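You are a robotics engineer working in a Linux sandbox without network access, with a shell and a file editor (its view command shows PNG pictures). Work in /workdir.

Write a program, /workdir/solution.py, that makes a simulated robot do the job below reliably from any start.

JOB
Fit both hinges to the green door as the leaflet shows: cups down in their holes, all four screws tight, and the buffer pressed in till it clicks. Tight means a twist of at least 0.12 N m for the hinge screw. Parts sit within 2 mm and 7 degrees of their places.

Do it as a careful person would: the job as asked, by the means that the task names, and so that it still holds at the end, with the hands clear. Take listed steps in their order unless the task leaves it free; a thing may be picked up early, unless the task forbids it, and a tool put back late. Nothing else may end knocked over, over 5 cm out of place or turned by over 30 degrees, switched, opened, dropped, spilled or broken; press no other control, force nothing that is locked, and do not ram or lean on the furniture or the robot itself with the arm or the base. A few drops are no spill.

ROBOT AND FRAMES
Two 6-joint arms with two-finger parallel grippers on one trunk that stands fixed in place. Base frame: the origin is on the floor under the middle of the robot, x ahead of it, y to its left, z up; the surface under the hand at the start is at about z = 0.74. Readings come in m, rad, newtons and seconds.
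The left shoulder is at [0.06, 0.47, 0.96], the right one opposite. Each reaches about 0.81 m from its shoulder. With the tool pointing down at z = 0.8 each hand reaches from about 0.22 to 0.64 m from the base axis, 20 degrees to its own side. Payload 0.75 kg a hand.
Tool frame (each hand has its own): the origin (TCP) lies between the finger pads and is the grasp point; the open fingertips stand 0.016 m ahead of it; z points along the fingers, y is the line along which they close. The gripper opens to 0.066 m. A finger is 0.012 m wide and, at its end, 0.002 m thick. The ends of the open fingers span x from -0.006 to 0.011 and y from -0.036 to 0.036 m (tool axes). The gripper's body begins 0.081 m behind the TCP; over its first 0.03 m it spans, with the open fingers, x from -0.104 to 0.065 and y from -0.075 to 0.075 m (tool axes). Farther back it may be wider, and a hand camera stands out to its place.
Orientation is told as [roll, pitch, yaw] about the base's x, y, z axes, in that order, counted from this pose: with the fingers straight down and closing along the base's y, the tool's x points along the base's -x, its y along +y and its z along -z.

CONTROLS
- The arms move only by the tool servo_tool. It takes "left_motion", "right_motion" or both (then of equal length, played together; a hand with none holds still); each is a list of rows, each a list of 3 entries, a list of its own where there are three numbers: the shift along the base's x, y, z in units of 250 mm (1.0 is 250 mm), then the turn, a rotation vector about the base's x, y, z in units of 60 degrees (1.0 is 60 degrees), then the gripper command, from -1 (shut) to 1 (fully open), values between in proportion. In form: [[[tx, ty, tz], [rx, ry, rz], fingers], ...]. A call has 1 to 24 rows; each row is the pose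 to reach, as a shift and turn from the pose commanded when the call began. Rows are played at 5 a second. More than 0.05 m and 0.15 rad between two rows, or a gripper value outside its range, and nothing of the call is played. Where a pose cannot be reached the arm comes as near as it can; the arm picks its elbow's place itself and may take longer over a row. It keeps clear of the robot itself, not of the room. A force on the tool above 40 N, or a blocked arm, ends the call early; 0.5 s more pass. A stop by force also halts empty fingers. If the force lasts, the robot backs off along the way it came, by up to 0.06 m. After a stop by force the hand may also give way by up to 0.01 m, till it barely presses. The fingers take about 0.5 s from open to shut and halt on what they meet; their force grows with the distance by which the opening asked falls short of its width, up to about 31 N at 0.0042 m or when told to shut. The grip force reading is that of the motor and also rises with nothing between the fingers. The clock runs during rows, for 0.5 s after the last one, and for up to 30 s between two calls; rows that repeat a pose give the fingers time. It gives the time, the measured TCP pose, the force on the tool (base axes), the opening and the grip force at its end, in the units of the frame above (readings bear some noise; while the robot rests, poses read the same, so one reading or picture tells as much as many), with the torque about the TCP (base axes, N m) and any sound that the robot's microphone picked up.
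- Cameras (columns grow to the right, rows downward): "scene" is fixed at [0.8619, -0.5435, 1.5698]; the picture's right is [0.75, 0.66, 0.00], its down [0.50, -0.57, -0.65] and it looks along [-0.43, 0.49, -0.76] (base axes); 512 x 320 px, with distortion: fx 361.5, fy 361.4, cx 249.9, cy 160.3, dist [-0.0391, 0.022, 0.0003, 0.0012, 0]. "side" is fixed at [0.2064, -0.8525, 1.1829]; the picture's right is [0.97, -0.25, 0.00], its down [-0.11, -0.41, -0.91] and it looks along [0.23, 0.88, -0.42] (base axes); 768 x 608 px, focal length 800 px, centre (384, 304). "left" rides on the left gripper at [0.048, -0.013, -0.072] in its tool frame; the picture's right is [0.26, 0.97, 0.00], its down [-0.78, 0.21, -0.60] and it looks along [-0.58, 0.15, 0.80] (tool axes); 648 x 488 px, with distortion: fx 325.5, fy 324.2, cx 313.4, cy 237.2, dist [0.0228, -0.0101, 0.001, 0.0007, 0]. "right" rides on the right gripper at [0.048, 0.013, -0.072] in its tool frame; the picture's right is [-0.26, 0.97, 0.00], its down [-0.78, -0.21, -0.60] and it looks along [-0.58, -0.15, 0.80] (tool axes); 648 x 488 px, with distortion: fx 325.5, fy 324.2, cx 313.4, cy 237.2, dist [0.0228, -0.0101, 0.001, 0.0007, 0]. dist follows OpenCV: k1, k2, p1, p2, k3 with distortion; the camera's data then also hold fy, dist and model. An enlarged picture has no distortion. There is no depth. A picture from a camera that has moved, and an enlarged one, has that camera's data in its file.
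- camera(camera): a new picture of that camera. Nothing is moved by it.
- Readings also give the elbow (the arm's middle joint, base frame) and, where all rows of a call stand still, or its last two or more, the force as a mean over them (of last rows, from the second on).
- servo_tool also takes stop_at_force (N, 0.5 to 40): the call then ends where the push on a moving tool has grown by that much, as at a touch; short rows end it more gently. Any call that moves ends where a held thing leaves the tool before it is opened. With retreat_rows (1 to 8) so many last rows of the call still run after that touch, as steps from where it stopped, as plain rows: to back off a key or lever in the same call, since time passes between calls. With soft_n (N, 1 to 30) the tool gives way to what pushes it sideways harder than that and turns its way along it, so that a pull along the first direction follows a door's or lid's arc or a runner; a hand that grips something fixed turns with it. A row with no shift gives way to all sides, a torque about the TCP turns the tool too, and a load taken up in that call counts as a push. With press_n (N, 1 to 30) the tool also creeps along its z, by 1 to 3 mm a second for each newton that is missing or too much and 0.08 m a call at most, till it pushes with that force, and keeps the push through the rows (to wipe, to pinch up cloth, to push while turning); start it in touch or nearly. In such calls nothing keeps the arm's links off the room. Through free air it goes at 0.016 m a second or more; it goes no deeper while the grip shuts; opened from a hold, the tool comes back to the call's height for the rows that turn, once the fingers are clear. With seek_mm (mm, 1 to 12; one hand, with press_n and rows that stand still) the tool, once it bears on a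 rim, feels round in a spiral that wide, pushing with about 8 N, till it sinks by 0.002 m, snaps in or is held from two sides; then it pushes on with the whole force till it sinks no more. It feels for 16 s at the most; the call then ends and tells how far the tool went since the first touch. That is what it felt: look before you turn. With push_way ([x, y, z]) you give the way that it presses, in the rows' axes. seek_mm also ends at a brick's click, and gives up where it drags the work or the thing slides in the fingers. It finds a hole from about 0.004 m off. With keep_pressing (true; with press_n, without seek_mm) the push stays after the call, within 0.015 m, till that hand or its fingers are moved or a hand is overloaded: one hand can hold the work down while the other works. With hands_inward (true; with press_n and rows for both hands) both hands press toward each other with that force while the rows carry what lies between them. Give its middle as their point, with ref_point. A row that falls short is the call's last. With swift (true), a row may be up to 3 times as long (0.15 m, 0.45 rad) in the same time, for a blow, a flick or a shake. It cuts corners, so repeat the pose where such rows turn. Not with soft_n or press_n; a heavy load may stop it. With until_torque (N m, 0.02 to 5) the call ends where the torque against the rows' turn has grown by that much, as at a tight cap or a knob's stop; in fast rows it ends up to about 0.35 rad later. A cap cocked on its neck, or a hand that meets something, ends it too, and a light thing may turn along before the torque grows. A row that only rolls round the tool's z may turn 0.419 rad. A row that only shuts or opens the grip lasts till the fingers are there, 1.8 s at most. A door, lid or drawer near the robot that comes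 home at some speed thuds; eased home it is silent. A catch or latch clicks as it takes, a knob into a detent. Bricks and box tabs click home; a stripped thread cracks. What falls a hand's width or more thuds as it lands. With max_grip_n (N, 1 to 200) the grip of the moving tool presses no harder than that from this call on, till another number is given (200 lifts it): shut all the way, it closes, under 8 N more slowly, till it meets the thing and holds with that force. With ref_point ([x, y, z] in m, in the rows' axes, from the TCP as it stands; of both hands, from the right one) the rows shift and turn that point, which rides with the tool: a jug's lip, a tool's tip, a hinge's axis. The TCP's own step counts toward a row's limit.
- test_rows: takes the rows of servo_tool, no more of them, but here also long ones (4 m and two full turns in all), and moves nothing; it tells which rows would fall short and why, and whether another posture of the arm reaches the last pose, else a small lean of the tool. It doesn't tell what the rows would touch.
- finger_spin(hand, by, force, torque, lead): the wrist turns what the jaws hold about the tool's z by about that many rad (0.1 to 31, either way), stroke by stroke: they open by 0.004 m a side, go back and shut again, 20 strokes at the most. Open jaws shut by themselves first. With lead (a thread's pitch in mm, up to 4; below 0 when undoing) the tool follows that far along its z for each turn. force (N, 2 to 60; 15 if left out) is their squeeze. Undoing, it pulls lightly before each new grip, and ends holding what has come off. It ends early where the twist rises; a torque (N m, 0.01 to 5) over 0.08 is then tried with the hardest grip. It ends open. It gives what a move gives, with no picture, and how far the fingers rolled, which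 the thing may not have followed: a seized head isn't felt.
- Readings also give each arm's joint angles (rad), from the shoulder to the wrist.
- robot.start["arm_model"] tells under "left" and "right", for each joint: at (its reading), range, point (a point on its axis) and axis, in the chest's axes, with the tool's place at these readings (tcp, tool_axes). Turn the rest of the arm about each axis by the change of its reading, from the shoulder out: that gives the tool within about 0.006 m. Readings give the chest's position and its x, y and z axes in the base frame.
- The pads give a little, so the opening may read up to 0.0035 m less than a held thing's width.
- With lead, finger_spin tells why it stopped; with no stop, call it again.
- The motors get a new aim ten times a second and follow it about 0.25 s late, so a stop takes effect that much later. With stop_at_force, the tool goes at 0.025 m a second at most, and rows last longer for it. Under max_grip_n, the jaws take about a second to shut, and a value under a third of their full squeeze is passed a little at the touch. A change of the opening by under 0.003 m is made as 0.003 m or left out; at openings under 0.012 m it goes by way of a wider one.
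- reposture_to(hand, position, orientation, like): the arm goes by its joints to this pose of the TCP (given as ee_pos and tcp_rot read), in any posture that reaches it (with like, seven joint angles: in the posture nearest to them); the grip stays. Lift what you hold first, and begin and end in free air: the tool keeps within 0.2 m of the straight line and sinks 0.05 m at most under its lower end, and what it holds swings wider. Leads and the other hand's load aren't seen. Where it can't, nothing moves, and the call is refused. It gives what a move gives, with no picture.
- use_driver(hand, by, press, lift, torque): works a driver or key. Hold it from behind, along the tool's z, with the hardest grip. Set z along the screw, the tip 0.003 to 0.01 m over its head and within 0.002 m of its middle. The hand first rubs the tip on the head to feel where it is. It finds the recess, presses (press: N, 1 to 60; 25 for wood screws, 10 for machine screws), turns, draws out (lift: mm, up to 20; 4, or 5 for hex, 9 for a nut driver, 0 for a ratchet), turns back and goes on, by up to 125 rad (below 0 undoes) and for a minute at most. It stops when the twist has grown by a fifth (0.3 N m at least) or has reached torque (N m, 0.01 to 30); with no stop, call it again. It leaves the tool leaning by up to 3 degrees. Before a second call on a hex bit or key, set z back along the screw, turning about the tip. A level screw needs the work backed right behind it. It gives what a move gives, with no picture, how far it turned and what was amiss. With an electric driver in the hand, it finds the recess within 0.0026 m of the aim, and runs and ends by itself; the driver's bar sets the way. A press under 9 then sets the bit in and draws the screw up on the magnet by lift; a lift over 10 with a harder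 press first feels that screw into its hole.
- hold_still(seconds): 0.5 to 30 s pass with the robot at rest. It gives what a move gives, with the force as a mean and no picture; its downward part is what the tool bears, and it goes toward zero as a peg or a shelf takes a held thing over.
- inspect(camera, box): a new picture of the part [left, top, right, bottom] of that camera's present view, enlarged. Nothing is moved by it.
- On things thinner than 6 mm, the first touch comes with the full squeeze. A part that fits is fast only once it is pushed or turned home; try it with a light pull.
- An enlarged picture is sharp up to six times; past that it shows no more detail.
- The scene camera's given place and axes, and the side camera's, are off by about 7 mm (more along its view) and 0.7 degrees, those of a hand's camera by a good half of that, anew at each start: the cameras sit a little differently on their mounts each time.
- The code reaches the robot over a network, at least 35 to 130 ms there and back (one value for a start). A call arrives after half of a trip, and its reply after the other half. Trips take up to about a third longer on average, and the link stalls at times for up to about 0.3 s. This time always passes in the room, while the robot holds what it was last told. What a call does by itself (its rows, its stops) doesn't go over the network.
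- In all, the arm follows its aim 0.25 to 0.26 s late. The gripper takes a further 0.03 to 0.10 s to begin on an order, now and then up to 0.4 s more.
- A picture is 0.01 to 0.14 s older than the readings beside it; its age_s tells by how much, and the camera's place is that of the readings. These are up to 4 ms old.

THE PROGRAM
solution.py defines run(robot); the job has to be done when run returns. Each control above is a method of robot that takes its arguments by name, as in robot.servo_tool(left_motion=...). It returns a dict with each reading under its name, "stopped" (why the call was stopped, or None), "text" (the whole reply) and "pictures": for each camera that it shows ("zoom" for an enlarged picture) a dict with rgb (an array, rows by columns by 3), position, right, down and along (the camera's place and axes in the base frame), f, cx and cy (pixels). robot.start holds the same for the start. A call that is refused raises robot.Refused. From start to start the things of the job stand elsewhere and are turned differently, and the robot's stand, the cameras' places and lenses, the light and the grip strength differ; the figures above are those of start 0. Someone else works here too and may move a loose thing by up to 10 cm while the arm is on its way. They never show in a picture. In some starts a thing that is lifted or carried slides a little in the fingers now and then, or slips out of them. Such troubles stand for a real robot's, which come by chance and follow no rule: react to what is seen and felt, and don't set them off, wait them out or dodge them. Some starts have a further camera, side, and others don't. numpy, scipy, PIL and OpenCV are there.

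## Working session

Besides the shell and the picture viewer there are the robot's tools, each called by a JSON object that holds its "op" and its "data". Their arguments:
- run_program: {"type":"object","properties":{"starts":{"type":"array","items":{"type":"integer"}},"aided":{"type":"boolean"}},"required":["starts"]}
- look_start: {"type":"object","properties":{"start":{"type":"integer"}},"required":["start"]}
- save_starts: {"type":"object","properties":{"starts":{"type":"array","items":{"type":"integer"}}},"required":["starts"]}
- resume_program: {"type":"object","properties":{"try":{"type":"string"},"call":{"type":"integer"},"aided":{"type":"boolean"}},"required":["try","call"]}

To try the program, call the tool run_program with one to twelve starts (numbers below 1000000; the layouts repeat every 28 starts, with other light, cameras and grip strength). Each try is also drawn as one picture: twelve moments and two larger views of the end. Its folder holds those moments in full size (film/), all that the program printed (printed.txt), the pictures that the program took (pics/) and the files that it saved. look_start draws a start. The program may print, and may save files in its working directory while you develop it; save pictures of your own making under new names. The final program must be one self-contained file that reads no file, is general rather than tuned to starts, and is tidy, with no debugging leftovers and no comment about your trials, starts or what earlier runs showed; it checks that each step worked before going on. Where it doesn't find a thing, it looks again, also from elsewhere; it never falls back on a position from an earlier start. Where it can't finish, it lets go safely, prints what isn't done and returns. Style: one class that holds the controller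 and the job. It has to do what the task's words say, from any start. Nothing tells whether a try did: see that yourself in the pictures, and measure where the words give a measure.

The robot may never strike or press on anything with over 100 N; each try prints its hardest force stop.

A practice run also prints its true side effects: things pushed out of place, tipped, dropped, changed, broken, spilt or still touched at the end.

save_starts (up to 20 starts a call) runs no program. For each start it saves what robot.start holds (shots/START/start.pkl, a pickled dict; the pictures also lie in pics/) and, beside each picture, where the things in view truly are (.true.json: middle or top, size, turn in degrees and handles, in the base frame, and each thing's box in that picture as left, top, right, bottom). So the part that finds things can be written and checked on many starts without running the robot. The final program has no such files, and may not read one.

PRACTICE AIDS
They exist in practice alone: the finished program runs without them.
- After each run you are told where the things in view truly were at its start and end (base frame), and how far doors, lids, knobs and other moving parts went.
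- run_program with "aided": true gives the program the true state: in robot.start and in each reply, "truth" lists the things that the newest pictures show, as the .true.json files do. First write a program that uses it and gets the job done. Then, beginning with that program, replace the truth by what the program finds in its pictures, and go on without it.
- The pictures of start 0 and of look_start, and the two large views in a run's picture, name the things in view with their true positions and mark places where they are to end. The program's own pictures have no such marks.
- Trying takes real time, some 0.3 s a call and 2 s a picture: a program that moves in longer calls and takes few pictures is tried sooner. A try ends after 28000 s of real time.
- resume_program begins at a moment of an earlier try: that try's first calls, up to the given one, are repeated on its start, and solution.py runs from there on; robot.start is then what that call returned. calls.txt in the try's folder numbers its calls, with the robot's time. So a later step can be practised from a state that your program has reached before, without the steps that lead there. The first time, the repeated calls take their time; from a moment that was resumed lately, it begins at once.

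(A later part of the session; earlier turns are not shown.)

View /workdir/tmp/a.png

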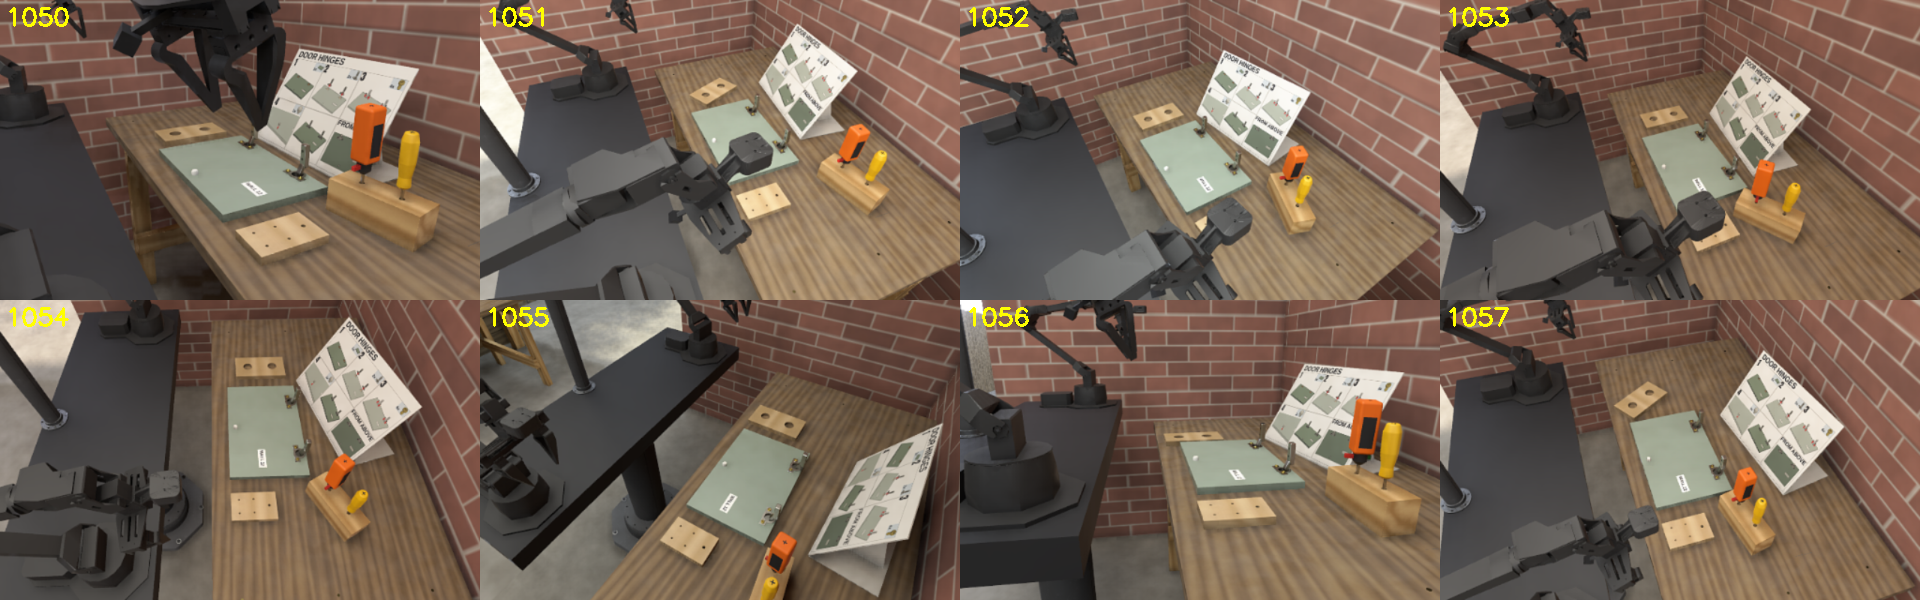

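{"op": "run_program", "data": {"starts": [1070,1077,1058,1059,1060,1061,1062,1063]}}

```text
start 1070: the program ran to its end; ended at 1137 s after 512 calls; force stops 0; side effects: none; picture: runs/075_start1070/film.png
truly, at the start (base frame, m): concealed hinge middle [0.468, 0.26, 0.786], turned -94.0 degrees; concealed hinge middle [0.624, 0.382, 0.763], turned -35.0 degrees; hinge screw middle [0.337, -0.116, 0.744], turned -61.0 degrees; hinge screw middle [0.346, -0.353, 0.744], turned 119.0 degrees; hinge screw middle [0.666, -0.303, 0.744], turned -62.0 degrees; hinge screw middle [0.414, -0.284, 0.744], turned -88.0 degrees; door buffer middle [0.34, -0.427, 0.748], turned -60.0 degrees; electric cross screwdriver middle [0.571, -0.39, 0.899], turned -82.0 degrees; way bar (green end pushed in: it drives in; red: o middle [0.566, -0.39, 0.848], slid to 0.005 (shut -0.005, open 0.005); cross screwdriver middle [0.583, -0.473, 0.841], turned -82.0 degrees; screw block middle [0.445, -0.35, 0.749], turned -90.0 degrees; electric cross screwdriver shaft middle [0.572, -0.39, 0.795], turned to -0.0 degrees (shut 0.0, open 360.0); tool block middle [0.578, -0.432, 0.775], turned -82.0 degrees; wall unit door middle [0.505, -0.05, 0.749], turned -90.0 degrees
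truly, at the end (base frame, m): concealed hinge middle [0.608, -0.169, 0.789], turned -92.0 degrees; concealed hinge middle [0.612, 0.061, 0.789], turned -92.0 degrees; hinge screw middle [0.6, 0.037, 0.755], turned 12.0 degrees; hinge screw middle [0.596, -0.145, 0.755], turned 60.0 degrees; hinge screw middle [0.595, -0.193, 0.755], turned 88.0 degrees; hinge screw middle [0.601, 0.085, 0.755], turned 11.0 degrees; door buffer middle [0.395, -0.05, 0.758], turned 180.0 degrees; electric cross screwdriver middle [0.572, -0.391, 0.899], turned -74.0 degrees; screw block middle [0.445, -0.35, 0.749], turned -90.0 degrees; cross screwdriver middle [0.583, -0.472, 0.841], turned -83.0 degrees; way bar (green end pushed in: it drives in; red: o middle [0.568, -0.391, 0.848], slid to 0.005 (shut -0.005, open 0.005); electric cross screwdriver shaft middle [0.574, -0.389, 0.795], turned to -8098.5 degrees (shut 0.0, open 360.0); tool block middle [0.579, -0.431, 0.775], turned -83.0 degrees
truly, parts that move: way bar (green end pushed in: it drives in; red: o slides from -5 (shut) to 5 (open) mm: 5 at the start, 5 to 5 on the way, 5 at the end; electric cross screwdriver shaft turns from 0 (shut) to 360 (open) degrees: -0 at the start, -8098.5 to -0 on the way, -8098.5 at the end
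0 s: find the parts and the tools
225 s: fit hinge 1
338 s: fit hinge 2
442 s: set screw 3
559 s: set screw 1
652 s: set screw 4
777 s: set screw 2
852 s: tighten screw 1
918 s: tighten screw 2
951 s: tighten screw 3
988 s: tighten screw 4
1019 s: put the driver back
1047 s: set the buffer
1102 s: press the buffer in
The hinges, their screws and the buffer are fitted.

start 1077: the program ran to its end; ended at 2086 s after 937 calls; force stops 1, the hardest at 40 N; side effects: none; picture: runs/075_start1077/film.png
truly, at the start (base frame, m): concealed hinge middle [0.628, 0.43, 0.783], turned 177.0 degrees; concealed hinge middle [0.382, 0.347, 0.763], turned 64.0 degrees; hinge screw middle [0.587, -0.362, 0.744], turned -77.0 degrees; hinge screw middle [0.344, -0.066, 0.744], turned 97.0 degrees; hinge screw middle [0.325, -0.154, 0.744], turned -135.0 degrees; hinge screw middle [0.563, -0.257, 0.744], turned -42.0 degrees; door buffer middle [0.516, -0.365, 0.748], turned 103.0 degrees; wall unit door middle [0.505, 0.0, 0.749], turned -90.0 degrees; screw block middle [0.445, -0.3, 0.749], turned -90.0 degrees; electric cross screwdriver middle [0.724, -0.257, 0.899], turned -52.0 degrees; way bar (green end pushed in: it drives in; red: o middle [0.721, -0.26, 0.848], slid to 0.005 (shut -0.005, open 0.005); hinge block middle [0.552, 0.303, 0.749], turned -97.0 degrees; electric cross screwdriver shaft middle [0.725, -0.257, 0.795], turned to -0.0 degrees (shut 0.0, open 360.0)
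truly, at the end (base frame, m): concealed hinge middle [0.611, 0.117, 0.789], turned -90.0 degrees; concealed hinge middle [0.609, -0.113, 0.789], turned -91.0 degrees; hinge screw middle [0.598, -0.089, 0.755], turned 63.0 degrees; hinge screw middle [0.599, 0.093, 0.755], turned 101.0 degrees; hinge screw middle [0.599, 0.141, 0.755], turned -83.0 degrees; hinge screw middle [0.597, -0.137, 0.755], turned 60.0 degrees; door buffer middle [0.395, 0.003, 0.758], turned -53.0 degrees; screw block middle [0.445, -0.3, 0.749], turned -90.0 degrees
truly, parts that move: way bar (green end pushed in: it drives in; red: o slides from -5 (shut) to 5 (open) mm: 5 at the start, 5 to 5 on the way, 5 at the end; electric cross screwdriver shaft turns from 0 (shut) to 360 (open) degrees: -0 at the start, -8024.4 to 1 on the way, -8023.9 at the end
0 s: find the parts and the tools
264 s: fit hinge 1
  trouble: the hinge left the fingers
341 s: fit hinge 1
432 s: fit hinge 2
  trouble: the hinge does not sit right
529 s: fit hinge 2
595 s: set screw 3
728 s: set screw 1
  trouble: the right arm was stopped: stopped in row 9 (right hand): the force on the tool passed its limit at 40 N (the readings are from after the stop); the commanded pose is now the measured one
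798 s: set screw 1
  trouble: the screw does not find its hole
852 s: fit hinge 1
  trouble: the hinge does not sit right
921 s: fit hinge 1
998 s: set screw 1
1064 s: set screw 4
1186 s: set screw 2
1268 s: tighten screw 1
1342 s: tighten screw 2
1375 s: tighten screw 3
1483 s: tighten screw 4
  trouble: the bit does not find the screw's recess
1509 s: see whether a screw is in its hole
1569 s: set screw 4
1648 s: tighten screw 4
1763 s: put the driver back
1847 s: set the buffer
  trouble: the buffer does not find its hole
1991 s: set the buffer
2043 s: press the buffer in
The hinges, their screws and the buffer are fitted.

start 1058: the program ran to its end; ended at 1583 s after 721 calls; force stops 0; side effects: none; picture: runs/075_start1058/film.png
truly, at the start (base frame, m): concealed hinge middle [0.431, 0.338, 0.763], turned 53.0 degrees; concealed hinge middle [0.64, 0.192, 0.783], turned -166.0 degrees; hinge screw middle [0.492, -0.578, 0.744], turned -102.0 degrees; hinge screw middle [0.374, -0.535, 0.744], turned 50.0 degrees; hinge screw middle [0.412, -0.319, 0.744], turned 75.0 degrees; hinge screw middle [0.556, -0.345, 0.744], turned 60.0 degrees; door buffer middle [0.351, -0.376, 0.748], turned 60.0 degrees; screw block middle [0.445, -0.4, 0.749], turned -90.0 degrees; electric cross screwdriver middle [0.638, -0.384, 0.899], turned -73.0 degrees; way bar (green end pushed in: it drives in; red: o middle [0.634, -0.386, 0.848], slid to 0.005 (shut -0.005, open 0.005); wall unit door middle [0.505, -0.1, 0.749], turned -90.0 degrees; cross screwdriver middle [0.663, -0.465, 0.841], turned -73.0 degrees; electric cross screwdriver shaft middle [0.639, -0.384, 0.795], turned to -0.0 degrees (shut 0.0, open 360.0); tool block middle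 [0.651, -0.425, 0.775], turned -73.0 degrees; hinge block middle [0.485, 0.224, 0.749], turned -88.0 degrees
truly, at the end (base frame, m): concealed hinge middle [0.607, 0.015, 0.789], turned -90.0 degrees; concealed hinge middle [0.608, -0.215, 0.789], turned -89.0 degrees; hinge screw middle [0.596, -0.191, 0.755], turned 50.0 degrees; hinge screw middle [0.595, 0.039, 0.755], turned 36.0 degrees; hinge screw middle [0.596, -0.239, 0.755], turned 147.0 degrees; hinge screw middle [0.595, -0.009, 0.755], turned 41.0 degrees; door buffer middle [0.393, -0.101, 0.758], turned -89.0 degrees; screw block middle [0.445, -0.4, 0.749], turned -90.0 degrees; electric cross screwdriver middle [0.634, -0.387, 0.899], turned -67.0 degrees
truly, parts that move: way bar (green end pushed in: it drives in; red: o slides from -5 (shut) to 5 (open) mm: 5 at the start, 5 to 5 on the way, 5 at the end; electric cross screwdriver shaft turns from 0 (shut) to 360 (open) degrees: -0 at the start, -8006.7 to -0 on the way, -8006.5 at the end
0 s: find the parts and the tools
238 s: draw the door within reach
297 s: fit hinge 1
420 s: fit hinge 2
484 s: set screw 3
619 s: see whether a screw is in its hole
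654 s: set screw 3
  trouble: no grip brings the screw to its place
670 s: set screw 3
  trouble: no grip brings the screw to its place
676 s: set screw 3
  trouble: no grip brings the screw to its place
681 s: get at a screw by the door's far edge
738 s: set screw 3
885 s: set screw 1
992 s: set screw 4
1106 s: set screw 2
1225 s: tighten screw 1
1295 s: tighten screw 2
1329 s: tighten screw 3
1360 s: tighten screw 4
1391 s: put the driver back
1416 s: shift the door back
1484 s: set the buffer
1543 s: press the buffer in
The hinges, their screws and the buffer are fitted.

start 1059: the program ran to its end; ended at 1354 s after 594 calls; force stops 0; side effects: none; picture: runs/075_start1059/film.png
truly, at the start (base frame, m): concealed hinge middle [0.477, 0.471, 0.783], turned 99.0 degrees; concealed hinge middle [0.634, 0.47, 0.783], turned 108.0 degrees; hinge screw middle [0.338, -0.116, 0.744], turned -156.0 degrees; hinge screw middle [0.352, 0.114, 0.744], turned 63.0 degrees; hinge screw middle [0.391, -0.359, 0.744], turned -120.0 degrees; hinge screw middle [0.55, -0.195, 0.744], turned 128.0 degrees; door buffer middle [0.417, -0.176, 0.748], turned 44.0 degrees; screw block middle [0.445, -0.25, 0.749], turned -90.0 degrees; wall unit door middle [0.505, 0.05, 0.749], turned -90.0 degrees; hinge block middle [0.515, 0.36, 0.749], turned -90.0 degrees
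truly, at the end (base frame, m): concealed hinge middle [0.618, 0.163, 0.789], turned -90.0 degrees; concealed hinge middle [0.615, -0.066, 0.789], turned -89.0 degrees; hinge screw middle [0.605, 0.187, 0.755], turned -18.0 degrees; hinge screw middle [0.605, 0.139, 0.755], turned 82.0 degrees; hinge screw middle [0.603, -0.043, 0.755], turned 77.0 degrees; hinge screw middle [0.603, -0.091, 0.755], turned 70.0 degrees; door buffer middle [0.401, 0.05, 0.758], turned -89.0 degrees; screw block middle [0.445, -0.25, 0.749], turned -90.0 degrees; hinge block middle [0.515, 0.36, 0.749], turned -90.0 degrees
truly, parts that move: way bar (green end pushed in: it drives in; red: o slides from -5 (shut) to 5 (open) mm: 5 at the start, 5 to 5 on the way, 5 at the end; electric cross screwdriver shaft turns from 0 (shut) to 360 (open) degrees: -0 at the start, -7870 to 0.2 on the way, -7870 at the end
0 s: find the parts and the tools
259 s: fit hinge 1
  trouble: the hinge left the fingers
350 s: fit hinge 1
487 s: fit hinge 2
559 s: set screw 3
661 s: set screw 1
725 s: set screw 4
790 s: set screw 2
860 s: tighten screw 1
957 s: tighten screw 2
989 s: tighten screw 3
1086 s: tighten screw 4
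1118 s: put the driver back
1195 s: set the buffer
1312 s: press the buffer in
The hinges, their screws and the buffer are fitted.

start 1060: the program ran to its end; ended at 610 s after 200 calls; force stops 0; side effects: none; picture: runs/075_start1060/film.png
truly, at the start (base frame, m): concealed hinge middle [0.682, 0.311, 0.783], turned 100.0 degrees; concealed hinge middle [0.38, 0.41, 0.762], turned -2.0 degrees; hinge screw middle [0.392, -0.414, 0.744], turned -137.0 degrees; hinge screw middle [0.546, -0.449, 0.744], turned -136.0 degrees; hinge screw middle [0.573, -0.229, 0.744], turned -149.0 degrees; hinge screw middle [0.333, -0.17, 0.744], turned 149.0 degrees; door buffer middle [0.354, -0.393, 0.748], turned 47.0 degrees; screw block middle [0.445, -0.3, 0.749], turned -90.0 degrees; wall unit door middle [0.505, 0.0, 0.749], turned -90.0 degrees; electric cross screwdriver middle [0.69, -0.25, 0.899], turned -90.0 degrees; cross screwdriver middle [0.692, -0.333, 0.841], turned -90.0 degrees; way bar (green end pushed in: it drives in; red: o middle [0.686, -0.25, 0.848], slid to 0.005 (shut -0.005, open 0.005); electric cross screwdriver shaft middle [0.691, -0.25, 0.795], turned to -0.0 degrees (shut 0.0, open 360.0); hinge block middle [0.513, 0.346, 0.749], turned -96.0 degrees; tool block middle [0.692, -0.292, 0.775], turned -90.0 degrees
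truly, at the end (base frame, m): concealed hinge middle [0.615, -0.115, 0.789], turned -90.0 degrees; concealed hinge middle [0.513, -0.068, 0.781], turned -138.0 degrees; hinge screw middle [0.392, -0.414, 0.744], turned -137.0 degrees; hinge screw middle [0.546, -0.449, 0.744], turned -136.0 degrees; hinge screw middle [0.573, -0.229, 0.744], turned -149.0 degrees; hinge screw middle [0.333, -0.17, 0.744], turned 149.0 degrees; door buffer middle [0.354, -0.393, 0.748], turned 47.0 degrees; wall unit door middle [0.505, 0.0, 0.749], turned -90.0 degrees; leaflet middle [0.81, 0.046, 0.873], turned -90.0 degrees; way bar (green end pushed in: it drives in; red: o middle [0.686, -0.25, 0.848], slid to 0.005 (shut -0.005, open 0.005); electric cross screwdriver middle [0.69, -0.25, 0.899], turned -90.0 degrees; electric cross screwdriver shaft middle [0.691, -0.25, 0.795], turned to -0.0 degrees (shut 0.0, open 360.0); screw block middle [0.445, -0.3, 0.749], turned -90.0 degrees; hinge block middle [0.513, 0.346, 0.749], turned -96.0 degrees; tool block middle [0.692, -0.292, 0.775], turned -90.0 degrees; cross screwdriver middle [0.692, -0.333, 0.841], turned -90.0 degrees
truly, parts that move: way bar (green end pushed in: it drives in; red: o slides from -5 (shut) to 5 (open) mm: 5 at the start, 5 to 5 on the way, 5 at the end; electric cross screwdriver shaft turns from 0 (shut) to 360 (open) degrees: -0 at the start, -0 to -0 on the way, -0 at the end
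0 s: find the parts and the tools
288 s: fit hinge 1
  trouble: the hinge left the fingers
325 s: fit hinge 1
510 s: fit hinge 2
  trouble: the hinge left the fingers
610 s: fit hinge 2
  trouble: a hinge is not found again
610 s: fit hinge 2
  trouble: a hinge is not found again
610 s: fit hinge 2
  trouble: a hinge is not found again
610 s: fit hinge 2
  trouble: a hinge is not found again
610 s: fit hinge 2
  trouble: a hinge is not found again
610 s: fit hinge 2
  trouble: a hinge is not found again
610 s: fit hinge 2
  trouble: a hinge is not found again
610 s: fit hinge 2
  trouble: a hinge is not found again
610 s: fit hinge 2
  trouble: a hinge is not found again
610 s: fit hinge 2
  trouble: a hinge is not found again
610 s: fit hinge 2
  trouble: a hinge is not found again
  trouble: the left arm finds no free way
Not done: fit hinge 2, set screw 3, set screw 1, set screw 4, set screw 2, set the buffer, press the buffer in

start 1061: the program ran to its end; ended at 1704 s after 747 calls; force stops 0; side effects: none; picture: runs/075_start1061/film.png
truly, at the start (base frame, m): concealed hinge middle [0.627, 0.333, 0.783], turned 21.0 degrees; concealed hinge middle [0.697, 0.192, 0.783], turned 60.0 degrees; hinge screw middle [0.601, -0.469, 0.744], turned 30.0 degrees; hinge screw middle [0.643, -0.358, 0.744], turned -99.0 degrees; hinge screw middle [0.542, -0.542, 0.744], turned 143.0 degrees; hinge screw middle [0.586, -0.418, 0.744], turned -118.0 degrees; door buffer middle [0.399, -0.331, 0.748], turned -159.0 degrees; screw block middle [0.495, -0.4, 0.749], turned -90.0 degrees; electric cross screwdriver middle [0.76, -0.363, 0.899], turned -100.0 degrees; cross screwdriver middle [0.746, -0.445, 0.841], turned -100.0 degrees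; way bar (green end pushed in: it drives in; red: o middle [0.755, -0.362, 0.848], slid to 0.005 (shut -0.005, open 0.005); electric cross screwdriver shaft middle [0.76, -0.363, 0.795], turned to -0.0 degrees (shut 0.0, open 360.0); wall unit door middle [0.555, -0.1, 0.749], turned -90.0 degrees; tool block middle [0.753, -0.405, 0.775], turned -100.0 degrees
truly, at the end (base frame, m): concealed hinge middle [0.65, 0.004, 0.789], turned -88.0 degrees; concealed hinge middle [0.651, -0.226, 0.789], turned -91.0 degrees; hinge screw middle [0.637, 0.028, 0.755], turned 13.0 degrees; hinge screw middle [0.637, -0.02, 0.755], turned 118.0 degrees; door buffer middle [0.435, -0.112, 0.758], turned 132.0 degrees; screw block middle [0.495, -0.4, 0.749], turned -90.0 degrees
truly, parts that move: way bar (green end pushed in: it drives in; red: o slides from -5 (shut) to 5 (open) mm: 5 at the start, 5 to 5 on the way, 5 at the end; electric cross screwdriver shaft turns from 0 (shut) to 360 (open) degrees: -0 at the start, -7941.9 to -0 on the way, -7941.6 at the end
0 s: find the parts and the tools
252 s: draw the door within reach
315 s: draw the door within reach
373 s: fit hinge 1
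561 s: fit hinge 2
634 s: set screw 3
753 s: set screw 1
910 s: set screw 4
  trouble: the hole is not where it was
996 s: find the door
1018 s: set screw 4
1216 s: set screw 2
1290 s: tighten screw 1
1362 s: tighten screw 2
1396 s: tighten screw 3
1430 s: tighten screw 4
1465 s: put the driver back
1490 s: shift the door back
1552 s: set the buffer
1665 s: press the buffer in
The hinges, their screws and the buffer are fitted.

start 1062: the program ran to its end; ended at 1367 s after 625 calls; force stops 0; side effects: none; picture: runs/075_start1062/film.png
truly, at the start (base frame, m): concealed hinge middle [0.42, 0.518, 0.762], turned 27.0 degrees; concealed hinge middle [0.666, 0.317, 0.783], turned 47.0 degrees; hinge screw middle [0.437, -0.175, 0.744], turned 180.0 degrees; hinge screw middle [0.443, -0.329, 0.744], turned -163.0 degrees; hinge screw middle [0.541, -0.18, 0.744], turned 146.0 degrees; hinge screw middle [0.344, -0.057, 0.744], turned -138.0 degrees; door buffer middle [0.351, 0.03, 0.748], turned -179.0 degrees; screw block middle [0.445, -0.25, 0.749], turned -90.0 degrees; electric cross screwdriver middle [0.627, -0.263, 0.899], turned -68.0 degrees; hinge block middle [0.496, 0.377, 0.749], turned -86.0 degrees; way bar (green end pushed in: it drives in; red: o middle [0.622, -0.264, 0.848], slid to 0.005 (shut -0.005, open 0.005); electric cross screwdriver shaft middle [0.627, -0.262, 0.795], turned to -0.0 degrees (shut 0.0, open 360.0); wall unit door middle [0.505, 0.05, 0.749], turned -90.0 degrees; cross screwdriver middle [0.659, -0.34, 0.841], turned -68.0 degrees; tool block middle [0.644, -0.302, 0.775], turned -68.0 degrees
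truly, at the end (base frame, m): concealed hinge middle [0.614, 0.165, 0.789], turned -89.0 degrees; concealed hinge middle [0.615, -0.065, 0.789], turned -90.0 degrees; hinge screw middle [0.603, -0.089, 0.755], turned 116.0 degrees; hinge screw middle [0.602, -0.041, 0.755], turned 24.0 degrees; hinge screw middle [0.602, 0.141, 0.755], turned 74.0 degrees; hinge screw middle [0.602, 0.189, 0.755], turned 60.0 degrees; door buffer middle [0.399, 0.05, 0.758], turned -85.0 degrees; hinge block middle [0.496, 0.377, 0.749], turned -86.0 degrees; screw block middle [0.445, -0.25, 0.749], turned -90.0 degrees
truly, parts that move: way bar (green end pushed in: it drives in; red: o slides from -5 (shut) to 5 (open) mm: 5 at the start, 5 to 5 on the way, 5 at the end; electric cross screwdriver shaft turns from 0 (shut) to 360 (open) degrees: -0 at the start, -7972.8 to -0 on the way, -7972.2 at the end
0 s: find the parts and the tools
247 s: fit hinge 1
362 s: fit hinge 2
474 s: set screw 3
617 s: set screw 1
714 s: set screw 4
822 s: set screw 2
923 s: tighten screw 1
1007 s: tighten screw 2
1038 s: tighten screw 3
1124 s: tighten screw 4
1156 s: put the driver back
1234 s: set the buffer
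1327 s: press the buffer in
The hinges, their screws and the buffer are fitted.

start 1063: the program ran to its end; ended at 1257 s after 549 calls; force stops 0; side effects: none; picture: runs/075_start1063/film.png
truly, at the start (base frame, m): concealed hinge middle [0.462, 0.446, 0.783], turned -120.0 degrees; concealed hinge middle [0.561, 0.472, 0.783], turned -172.0 degrees; hinge screw middle [0.365, -0.182, 0.744], turned -52.0 degrees; hinge screw middle [0.598, -0.228, 0.744], turned -122.0 degrees; hinge screw middle [0.345, -0.132, 0.744], turned -150.0 degrees; hinge screw middle [0.606, -0.181, 0.744], turned -121.0 degrees; door buffer middle [0.534, -0.335, 0.748], turned 109.0 degrees; wall unit door middle [0.505, 0.05, 0.749], turned -90.0 degrees; screw block middle [0.445, -0.25, 0.749], turned -90.0 degrees; electric cross screwdriver middle [0.687, -0.252, 0.899], turned -73.0 degrees; hinge block middle [0.515, 0.36, 0.749], turned -90.0 degrees; way bar (green end pushed in: it drives in; red: o middle [0.682, -0.253, 0.848], slid to 0.005 (shut -0.005, open 0.005); electric cross screwdriver shaft middle [0.687, -0.252, 0.795], turned to -0.0 degrees (shut 0.0, open 360.0)
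truly, at the end (base frame, m): concealed hinge middle [0.618, -0.065, 0.789], turned -90.0 degrees; concealed hinge middle [0.618, 0.165, 0.789], turned -91.0 degrees; hinge screw middle [0.605, -0.041, 0.755], turned 76.0 degrees; hinge screw middle [0.605, -0.089, 0.755], turned 103.0 degrees; hinge screw middle [0.606, 0.189, 0.755], turned 20.0 degrees; hinge screw middle [0.606, 0.141, 0.755], turned 71.0 degrees; door buffer middle [0.403, 0.051, 0.758], turned -77.0 degrees; screw block middle [0.445, -0.25, 0.749], turned -90.0 degrees; hinge block middle [0.515, 0.36, 0.749], turned -90.0 degrees
truly, parts that move: way bar (green end pushed in: it drives in; red: o slides from -5 (shut) to 5 (open) mm: 5 at the start, 5 to 5 on the way, 5 at the end; electric cross screwdriver shaft turns from 0 (shut) to 360 (open) degrees: -0 at the start, -7921.3 to 0.5 on the way, -7921.3 at the end
0 s: find the parts and the tools
227 s: fit hinge 1
347 s: fit hinge 2
426 s: set screw 3
543 s: set screw 1
667 s: set screw 4
737 s: set screw 2
841 s: tighten screw 1
918 s: tighten screw 2
953 s: tighten screw 3
1042 s: tighten screw 4
1077 s: put the driver back
1152 s: set the buffer
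1215 s: press the buffer in
The hinges, their screws and the buffer are fitted.
```

```bash
cd /workdir; tail -22 runs/075_start1060/calls.txt | cut -c1-420; ls runs/075_start1060/pics | tail -8; cat src/d_motion.py
```

```text
179 561.7 s servo_tool
180 564.1 s servo_tool
181 565.5 s servo_tool
182 567.2 s servo_tool
183 568.8 s servo_tool
184 568.9 s inspect
185 570.7 s servo_tool
186 576.6 s servo_tool
187 578.8 s servo_tool
188 580.4 s servo_tool
189 580.5 s inspect
190 588.8 s servo_tool
191 592.9 s servo_tool
192 593.0 s inspect
193 594.7 s servo_tool
194 596.9 s servo_tool
195 599.1 s servo_tool
196 601.3 s servo_tool
197 602.9 s servo_tool
198 604.4 s servo_tool
199 604.5 s inspect
200 609.5 s servo_tool
224_zoom.json
224_zoom.png
229_zoom.json
229_zoom.png
232_zoom.json
232_zoom.png
240_zoom.json
240_zoom.png
# ----------------------------------------------------------------------------------- the job

class Fitter:
    """Drives the two arms and does the job.  A step that fails raises RuntimeError.

    Of each arm it learns: bias, the error of the joints' readings; mount, that of the camera's place; zero, that
    of the pose reading; and trim, what has to be added to the motors' aim near the present pose.
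    """

    def __init__(self, robot):
        self.robot, self.readings = robot, dict(robot.start)
        self.rng = np.random.default_rng(0)
        self.table = self.door = self.driver = self.block = self.unseen = None
        self.things, self.drawn = [], np.zeros(3)
        self.surveyed, self.heard, self.failures = False, set(), Counter()
        self.arms = [Record(name=name, side=side, lens=robot.start["pictures"][name], views=[], tint=None,
                            bias=np.zeros(6), mount=np.eye(4), zero=np.zeros(6), trim=np.zeros(6), sense=0,
                            opening=OPEN, held=None, grip=None, stroke=None, parked=False, jolted=False)
                     for name, side in SIDES.items()]
        for arm in self.arms:                             # a camera may sit farther along its view than usual
            usual, given = self.read_pose(arm) @ CAMERA[arm.name], camera_pose(arm.lens)
            arm.camera = CAMERA[arm.name] @ shift(0, 0, (given - usual)[2, 3] / min(given[2, 2], -0.5))
            arm.command = forward(arm.side, self.motor_aim(arm, self.joints(arm)))

    # ---- readings

    def call(self, control, **arguments):
        try:
            reply = getattr(self.robot, control)(**arguments)
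        except self.robot.Refused as refusal:
            raise RuntimeError(f"{control} was refused: {refusal}") from refusal
        self.readings.update(reply)
        self.heard |= {sound for sound in ("click", "snap") if sound in reply["text"].partition("heard:")[2]}
        return reply

    def read_pose(self, arm):
        """The tool's pose by the motors, less the small constant error of that reading."""
        attitude = Rotation.from_euler("xyz", self.readings[arm.name + "_tcp_rot"]).as_rotvec()
        return shift(self.readings[arm.name + "_ee_pos"] + arm.zero[:3]) @ turn(arm.zero[3:]) @ turn(attitude) @ DOWN

    def joints(self, arm):
        """True joint angles; the pose reading refines the coarser angle readings."""
        joints = np.delete(self.readings[arm.name + "_joint angles"], 2)
        weights = np.repeat([1e4, 2e3], 3)
        jac = jacobian(arm.side, joints) * weights[:, None]
        error = offset(forward(arm.side, joints), self.read_pose(arm)) * weights
        return joints + np.linalg.solve(jac.T @ jac + np.eye(6) / 0.002 ** 2, jac.T @ error) + arm.bias

    def tool(self, arm):
        return forward(arm.side, self.joints(arm))

    def width(self, arm):
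        return self.readings[arm.name + "_width"]

    # ---- moving

    def weight(self, arm, joints):
        return gravity(arm.side, joints, arm.held.kind.mass if arm.held else 0)

    def friction(self, arm, joints):
        """By how much each joint stays behind its aim."""
        return MM * (np.array([5, 2, 2.5, 3, 3, 4]) + [0, 1.6, 1.6, 0, 0, 0] * abs(self.weight(arm, joints)))

    def motor_aim(self, arm, joints):
        """What to ask of the soft joints so that they come to rest at these true angles."""
        return joints - arm.bias - GIVE * self.weight(arm, joints) + arm.trim

    def last_aim(self, arm):
        return nearest(arm.side, arm.command, self.joints(arm) - arm.bias)

    def play(self, arm, aims):
        """Send motor aims, one a row, with rows put in where a step would be too long; returns whether all ran."""
        last, poses = self.last_aim(arm), []
        for aim in aims:
            for count in range(2, 99):
                part = forward(arm.side, np.linspace(last, aim, count))
                if all(norm(step[:3]) < 0.04 and norm(step[3:]) < 0.12 for step in map(offset, part, part[1:])):
                    break
            poses.extend(part[1:])
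            last = aim
        return all(self.servo(arm, poses[first:first + 24]) for first in range(0, len(poses), 24))

    def servo(self, arm, poses, **options):
        """Command some poses and watch over the load; returns whether the arm could take them all."""
        steps = [offset(arm.command, pose) for pose in poses]
        rows = [[(s[:3] / 0.25).tolist(), (s[3:] / (60 * DEG)).tolist(), 2 * arm.opening / OPEN - 1] for s in steps]
        reply = self.call("servo_tool", **{arm.name + "_motion": rows}, **options)
        stopped, short = reply["stopped"], "out of reach" in reply["text"]
        arm.command, arm.jolted = poses[-1], arm.jolted or short or bool(stopped)
        if stopped:
            arm.command = self.read_pose(arm)
        elif short:
            arm.command = forward(arm.side, self.motor_aim(arm, self.joints(arm)))
        if arm.held and (self.width(arm) < 0.4 * arm.grip.width or "left the tool" in (stopped or "")):
            thing, arm.held = arm.held, None
            pose = self.tool(arm) @ arm.grip.hold
            thing.pose, thing.lost = shift(0, 0, -self.gap(thing.kind, pose)) @ pose, True
            raise RuntimeError(f"the {thing.kind.name} left the fingers")
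        if stopped:
            raise RuntimeError(f"the {arm.name} arm was stopped: {stopped}")
        return not short

    def fingers(self, arm, opening, force=FIRMLY):
        if opening != arm.opening:
            arm.opening = opening
            self.servo(arm, [arm.command] * 4, max_grip_n=force)

    def ease_grip(self, arm):
        """Hold a small thing only lightly from now on, lest it shoot off if it is squeezed out."""
        self.servo(arm, [arm.command], max_grip_n=LIGHTLY)

    def follow(self, arm, path):
        arm.parked = False
        return self.play(arm, [self.motor_aim(arm, joints) for joints in [*path, path[-1]]])

    def line(self, arm, goal, step=0.015):
        """Move the tool in a straight line."""
        path, start = [self.joints(arm)], self.tool(arm)
        way = offset(start, goal)
        count = int(max(norm(way[:3]) / step, norm(way[3:]) / 0.06)) + 1
        for part in np.arange(1, count + 1) / count:
            pose = shift(start[:3, 3] + way[:3] * part) @ turn(way[3:] * part) @ shift(-start[:3, 3]) @ start
            path.append(nearest(arm.side, pose, path[-1]))
        if abs(np.diff(path, axis=0)).max() > 0.5 or path[-1][2] < ELBOW_SET + 0.1 or not self.follow(arm, path[1:]):
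            raise RuntimeError(f"a straight move is out of the {arm.name} arm's reach")

    def obstacles(self, *but):
        things = [thing for thing in [self.door, self.unseen, *self.things] if thing
                  and not any(thing is other for other in (*but, *(arm.held for arm in self.arms)))]
        return [(thing.pose @ pose, half) for thing in things for pose, half in thing.kind.boxes]

    def balls(self, arm):
        if not arm.held:
            return hand_balls(arm.opening)
        load = carry(arm.grip.hold, arm.held.kind.hull)
        return np.vstack([hand_balls(arm.grip.width), np.c_[load, np.zeros(len(load))]])

    def risk(self, arm, joints):
        """How bad a drop would be from each posture: least from low down, and far from the edges of door and table."""
        kind, middle = arm.held.kind, self.door.pose[0, 3] - 0.02 - self.drawn[0] / 2
        load = spread(forward(arm.side, joints) @ arm.grip.hold, kind.hull)
        height = load[..., 2].min(-1) - TABLE - BOARD - 0.35 * kind.size
        return 2 + ((load[..., 0].mean(-1) - middle) / 0.1) ** 2 + (height / 0.05) ** 2

    def travel(self, arm, goal, opening=OPEN):
        """Go to a posture by a free path, with the other arm out of the way; empty fingers end so far open."""
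        for other in self.arms:
            if other is not arm and goal is not PARKED:
                self.park(other)
        if not arm.held and opening < arm.opening:
            self.fingers(arm, opening)
        balls, boxes, arm.trim, arm.sense = self.balls(arm), self.obstacles(), np.zeros(6), 0

        def room(joints):
            return clearance(arm.side, joints, balls, boxes)

        for _ in range(4):
            roomy = passable(np.array([self.joints(arm), goal]), room)
            corners = route(self.joints(arm), goal, roomy, self.rng)
            if corners is None:
                raise RuntimeError(f"the {arm.name} arm finds no free way")
            if arm.held:
                corners = safer(corners, roomy, lambda joints: self.risk(arm, joints), self.rng)
            self.follow(arm, paced(arm.side, corners, balls, room))
            arrived = abs(self.joints(arm) - goal).max() < 0.15
            if arm.jolted:
                self.take_aim(arm, goal if arrived else self.joints(arm))
            if arrived:
                return self.fingers(arm, arm.opening if arm.held else opening)
        raise RuntimeError(f"the {arm.name} arm does not reach its posture")

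    def take_aim(self, arm, joints):
        """Command the posture that the arm has outright, so that its commanded pose is known again."""
        aim = self.motor_aim(arm, joints)
        pose = forward(arm.side, aim)
        with suppress(RuntimeError):
            reply = self.call("reposture_to", hand=arm.name, position=pose[:3, 3].tolist(),
                              orientation=Rotation.from_matrix((pose @ DOWN)[:3, :3]).as_euler("xyz").tolist(),
                              like=np.insert(aim, 2, 0).tolist())
            arm.jolted = bool(reply["stopped"])
            arm.command = self.read_pose(arm) if arm.jolted else pose

    def park(self, arm):
        if not arm.parked:
            self.travel(arm, PARKED)
            arm.parked = True

    def dab(self, arm, goal, point, way=-UP, deep=0.0, gain=0.6):
        """Draw straight back a little and come at a pose afresh, then aim deeper if told to.

        Every joint arrives from the same side each time, so that its friction repeats, and
        the arm's trim learns from the miss.  Returns by how much the tool's point missed.
        """
        joints = nearest(arm.side, goal, self.joints(arm))
        weights = np.repeat([1, 0.05], 3)
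        jac = jacobian(arm.side, joints, point) * weights[:, None]
        cure = np.linalg.solve(jac.T @ jac + 0.012 ** 2 * np.eye(6), jac.T) * weights
        ahead = cure[:, :3] @ way
        arm.sense = np.where(ahead + 0.2 * arm.sense > -0.15, 1, -1)
        lag = arm.sense * self.friction(arm, joints)
        aim = self.motor_aim(arm, joints) + lag
        clear = self.last_aim(arm) - 0.008 * ahead - 2 * lag * (abs(ahead) > 0.15)
        back = aim - 0.005 * ahead - 2 * lag - 0.003 * arm.sense
        depths = np.r_[-0.004, -0.004, -0.002, np.linspace(0, deep, 1 + int(np.ceil(deep / 0.003)))]
        self.play(arm, [clear, clear, back, back] + [aim + ahead * depth for depth in depths])
        arm.stroke = aim + ahead * deep, ahead
        error = offset(self.tool(arm), goal, point)
        miss = -error[:3]
        if deep:
            error[:3] -= way * (error[:3] @ way)
        arm.trim = arm.trim + gain * cure @ error
        return miss

    def press_on(self, arm, depth):
        """Go on from the end of the last dab, every joint in the sense that it had."""
        aim, ahead = arm.stroke
        self.play(arm, [aim + ahead * depth * part for part in (0.5, 1, 1)])

    def settle(self, arm, goal, point, way=-UP, tries=3):
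        """Learn the arm's trim for a pose in free air; returns whether the arm gets there."""
        for gain in (1, 0.7, 0.5, 0.4)[:tries]:
            miss = norm(self.dab(arm, goal, point, way, gain=gain))
            if miss < 0.8 * MM:
                break
        return miss < 5 * MM

    def arrive(self, arm, goal, point, way, deep):
        """Dab at a pose until the point lands close to it; returns False if something is in the way."""
        blocked = 0
        for tried in range(6):
            miss = self.dab(arm, goal, point, way, deep)
            blocked = (blocked + 1) * (miss @ way < -4.5 * MM)
            if blocked > 1 or not blocked and norm(miss - (deep > 0) * way * (miss @ way)) < (1.2 + tried / 4) * MM:
                break
        return not blocked

    def push(self, arm, goal, point, force, rows=3):
        """Hold a pose while the joints' give presses the point down with about this force."""
        joints = nearest(arm.side, goal, self.joints(arm))
        aim = self.motor_aim(arm, joints) - GIVE * jacobian(arm.side, joints, point)[2] * force
        last = self.last_aim(arm)
        self.play(arm, [*np.linspace(last, aim, int(abs(aim - last).max() / 0.015) + 2)[1:]] + [aim] * rows)

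    def bear_down(self, arm, goal, point, force, rows=3):
        """Push straight down in line with a pose, from the height that the point has; returns how far it sank."""
        before = carry(self.tool(arm), point)[2]
        self.push(arm, shift(0, 0, before - carry(goal, point)[2]) @ goal, point, force, rows)
        return before - carry(self.tool(arm), point)[2]

    def shove(self, arm, goal):
        """Move the tool to a pose that is a few mm away, without drawing back first."""
        joints = self.joints(arm)
        step = nearest(arm.side, goal, joints) - joints
        aim = self.motor_aim(arm, joints + step)
        self.play(arm, [aim] + [aim + np.clip(step / 0.002, -1, 1) * self.friction(arm, joints)] * 3)

    def plough(self, arm, goal, point, way, force):
        """Move the tool's point along a way, pressing down and aiming ever farther ahead while it is held back."""
        along, lead = way / norm(way), 0 * UP
        self.push(arm, goal, point, force, rows=1)
        for _ in range(int(norm(way) / 0.008) + 12):
            rest = way - offset(goal, self.tool(arm), point)[:3]
            if rest @ along < 0.002:
                break
            lead = lead + along * min(rest @ along, 0.008) + np.clip((rest - along * (rest @ along)) / 2, -0.003, 0.003)
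            lead[2] = max(lead[2], -0.008)
            self.push(arm, shift(lead) @ goal, point, force, rows=1)
        self.push(arm, shift(-0.004 * along) @ self.tool(arm), point, 0)

    def rise(self, arm, height):
        self.line(arm, shift(0, 0, height) @ self.tool(arm))

    def postures(self, arm, tools, balls, boxes, room=(0.003, 0.014), near=None):
        """Best posture and its cost for each run of tool poses (last axis but two) in a stack."""
        joints, cost = inverse(arm.side, tools)
        cost = cost.mean(-1) / 2 + cost[..., 0] / 2
        cost[abs(joints - joints[..., :1, :]).max((-1, -2)) > 0.7] = np.inf
        usable = np.isfinite(cost)
        if usable.any():
            space = np.hstack([clearance(arm.side, part, balls, boxes).min(-1)
                               for part in np.array_split(joints[usable], usable.sum() // 500 + 1)])
            cost[usable] += shortfall(space, room[1], room[0])
        near = self.joints(arm) if near is None else near
        cost += 0.06 * abs(joints[..., 0, :] - near).sum(-1) + 0.08 * abs(joints[..., 0, 3])
        return np.where((cost[0] <= cost[1])[..., None, None], *joints), cost.min(0)
```

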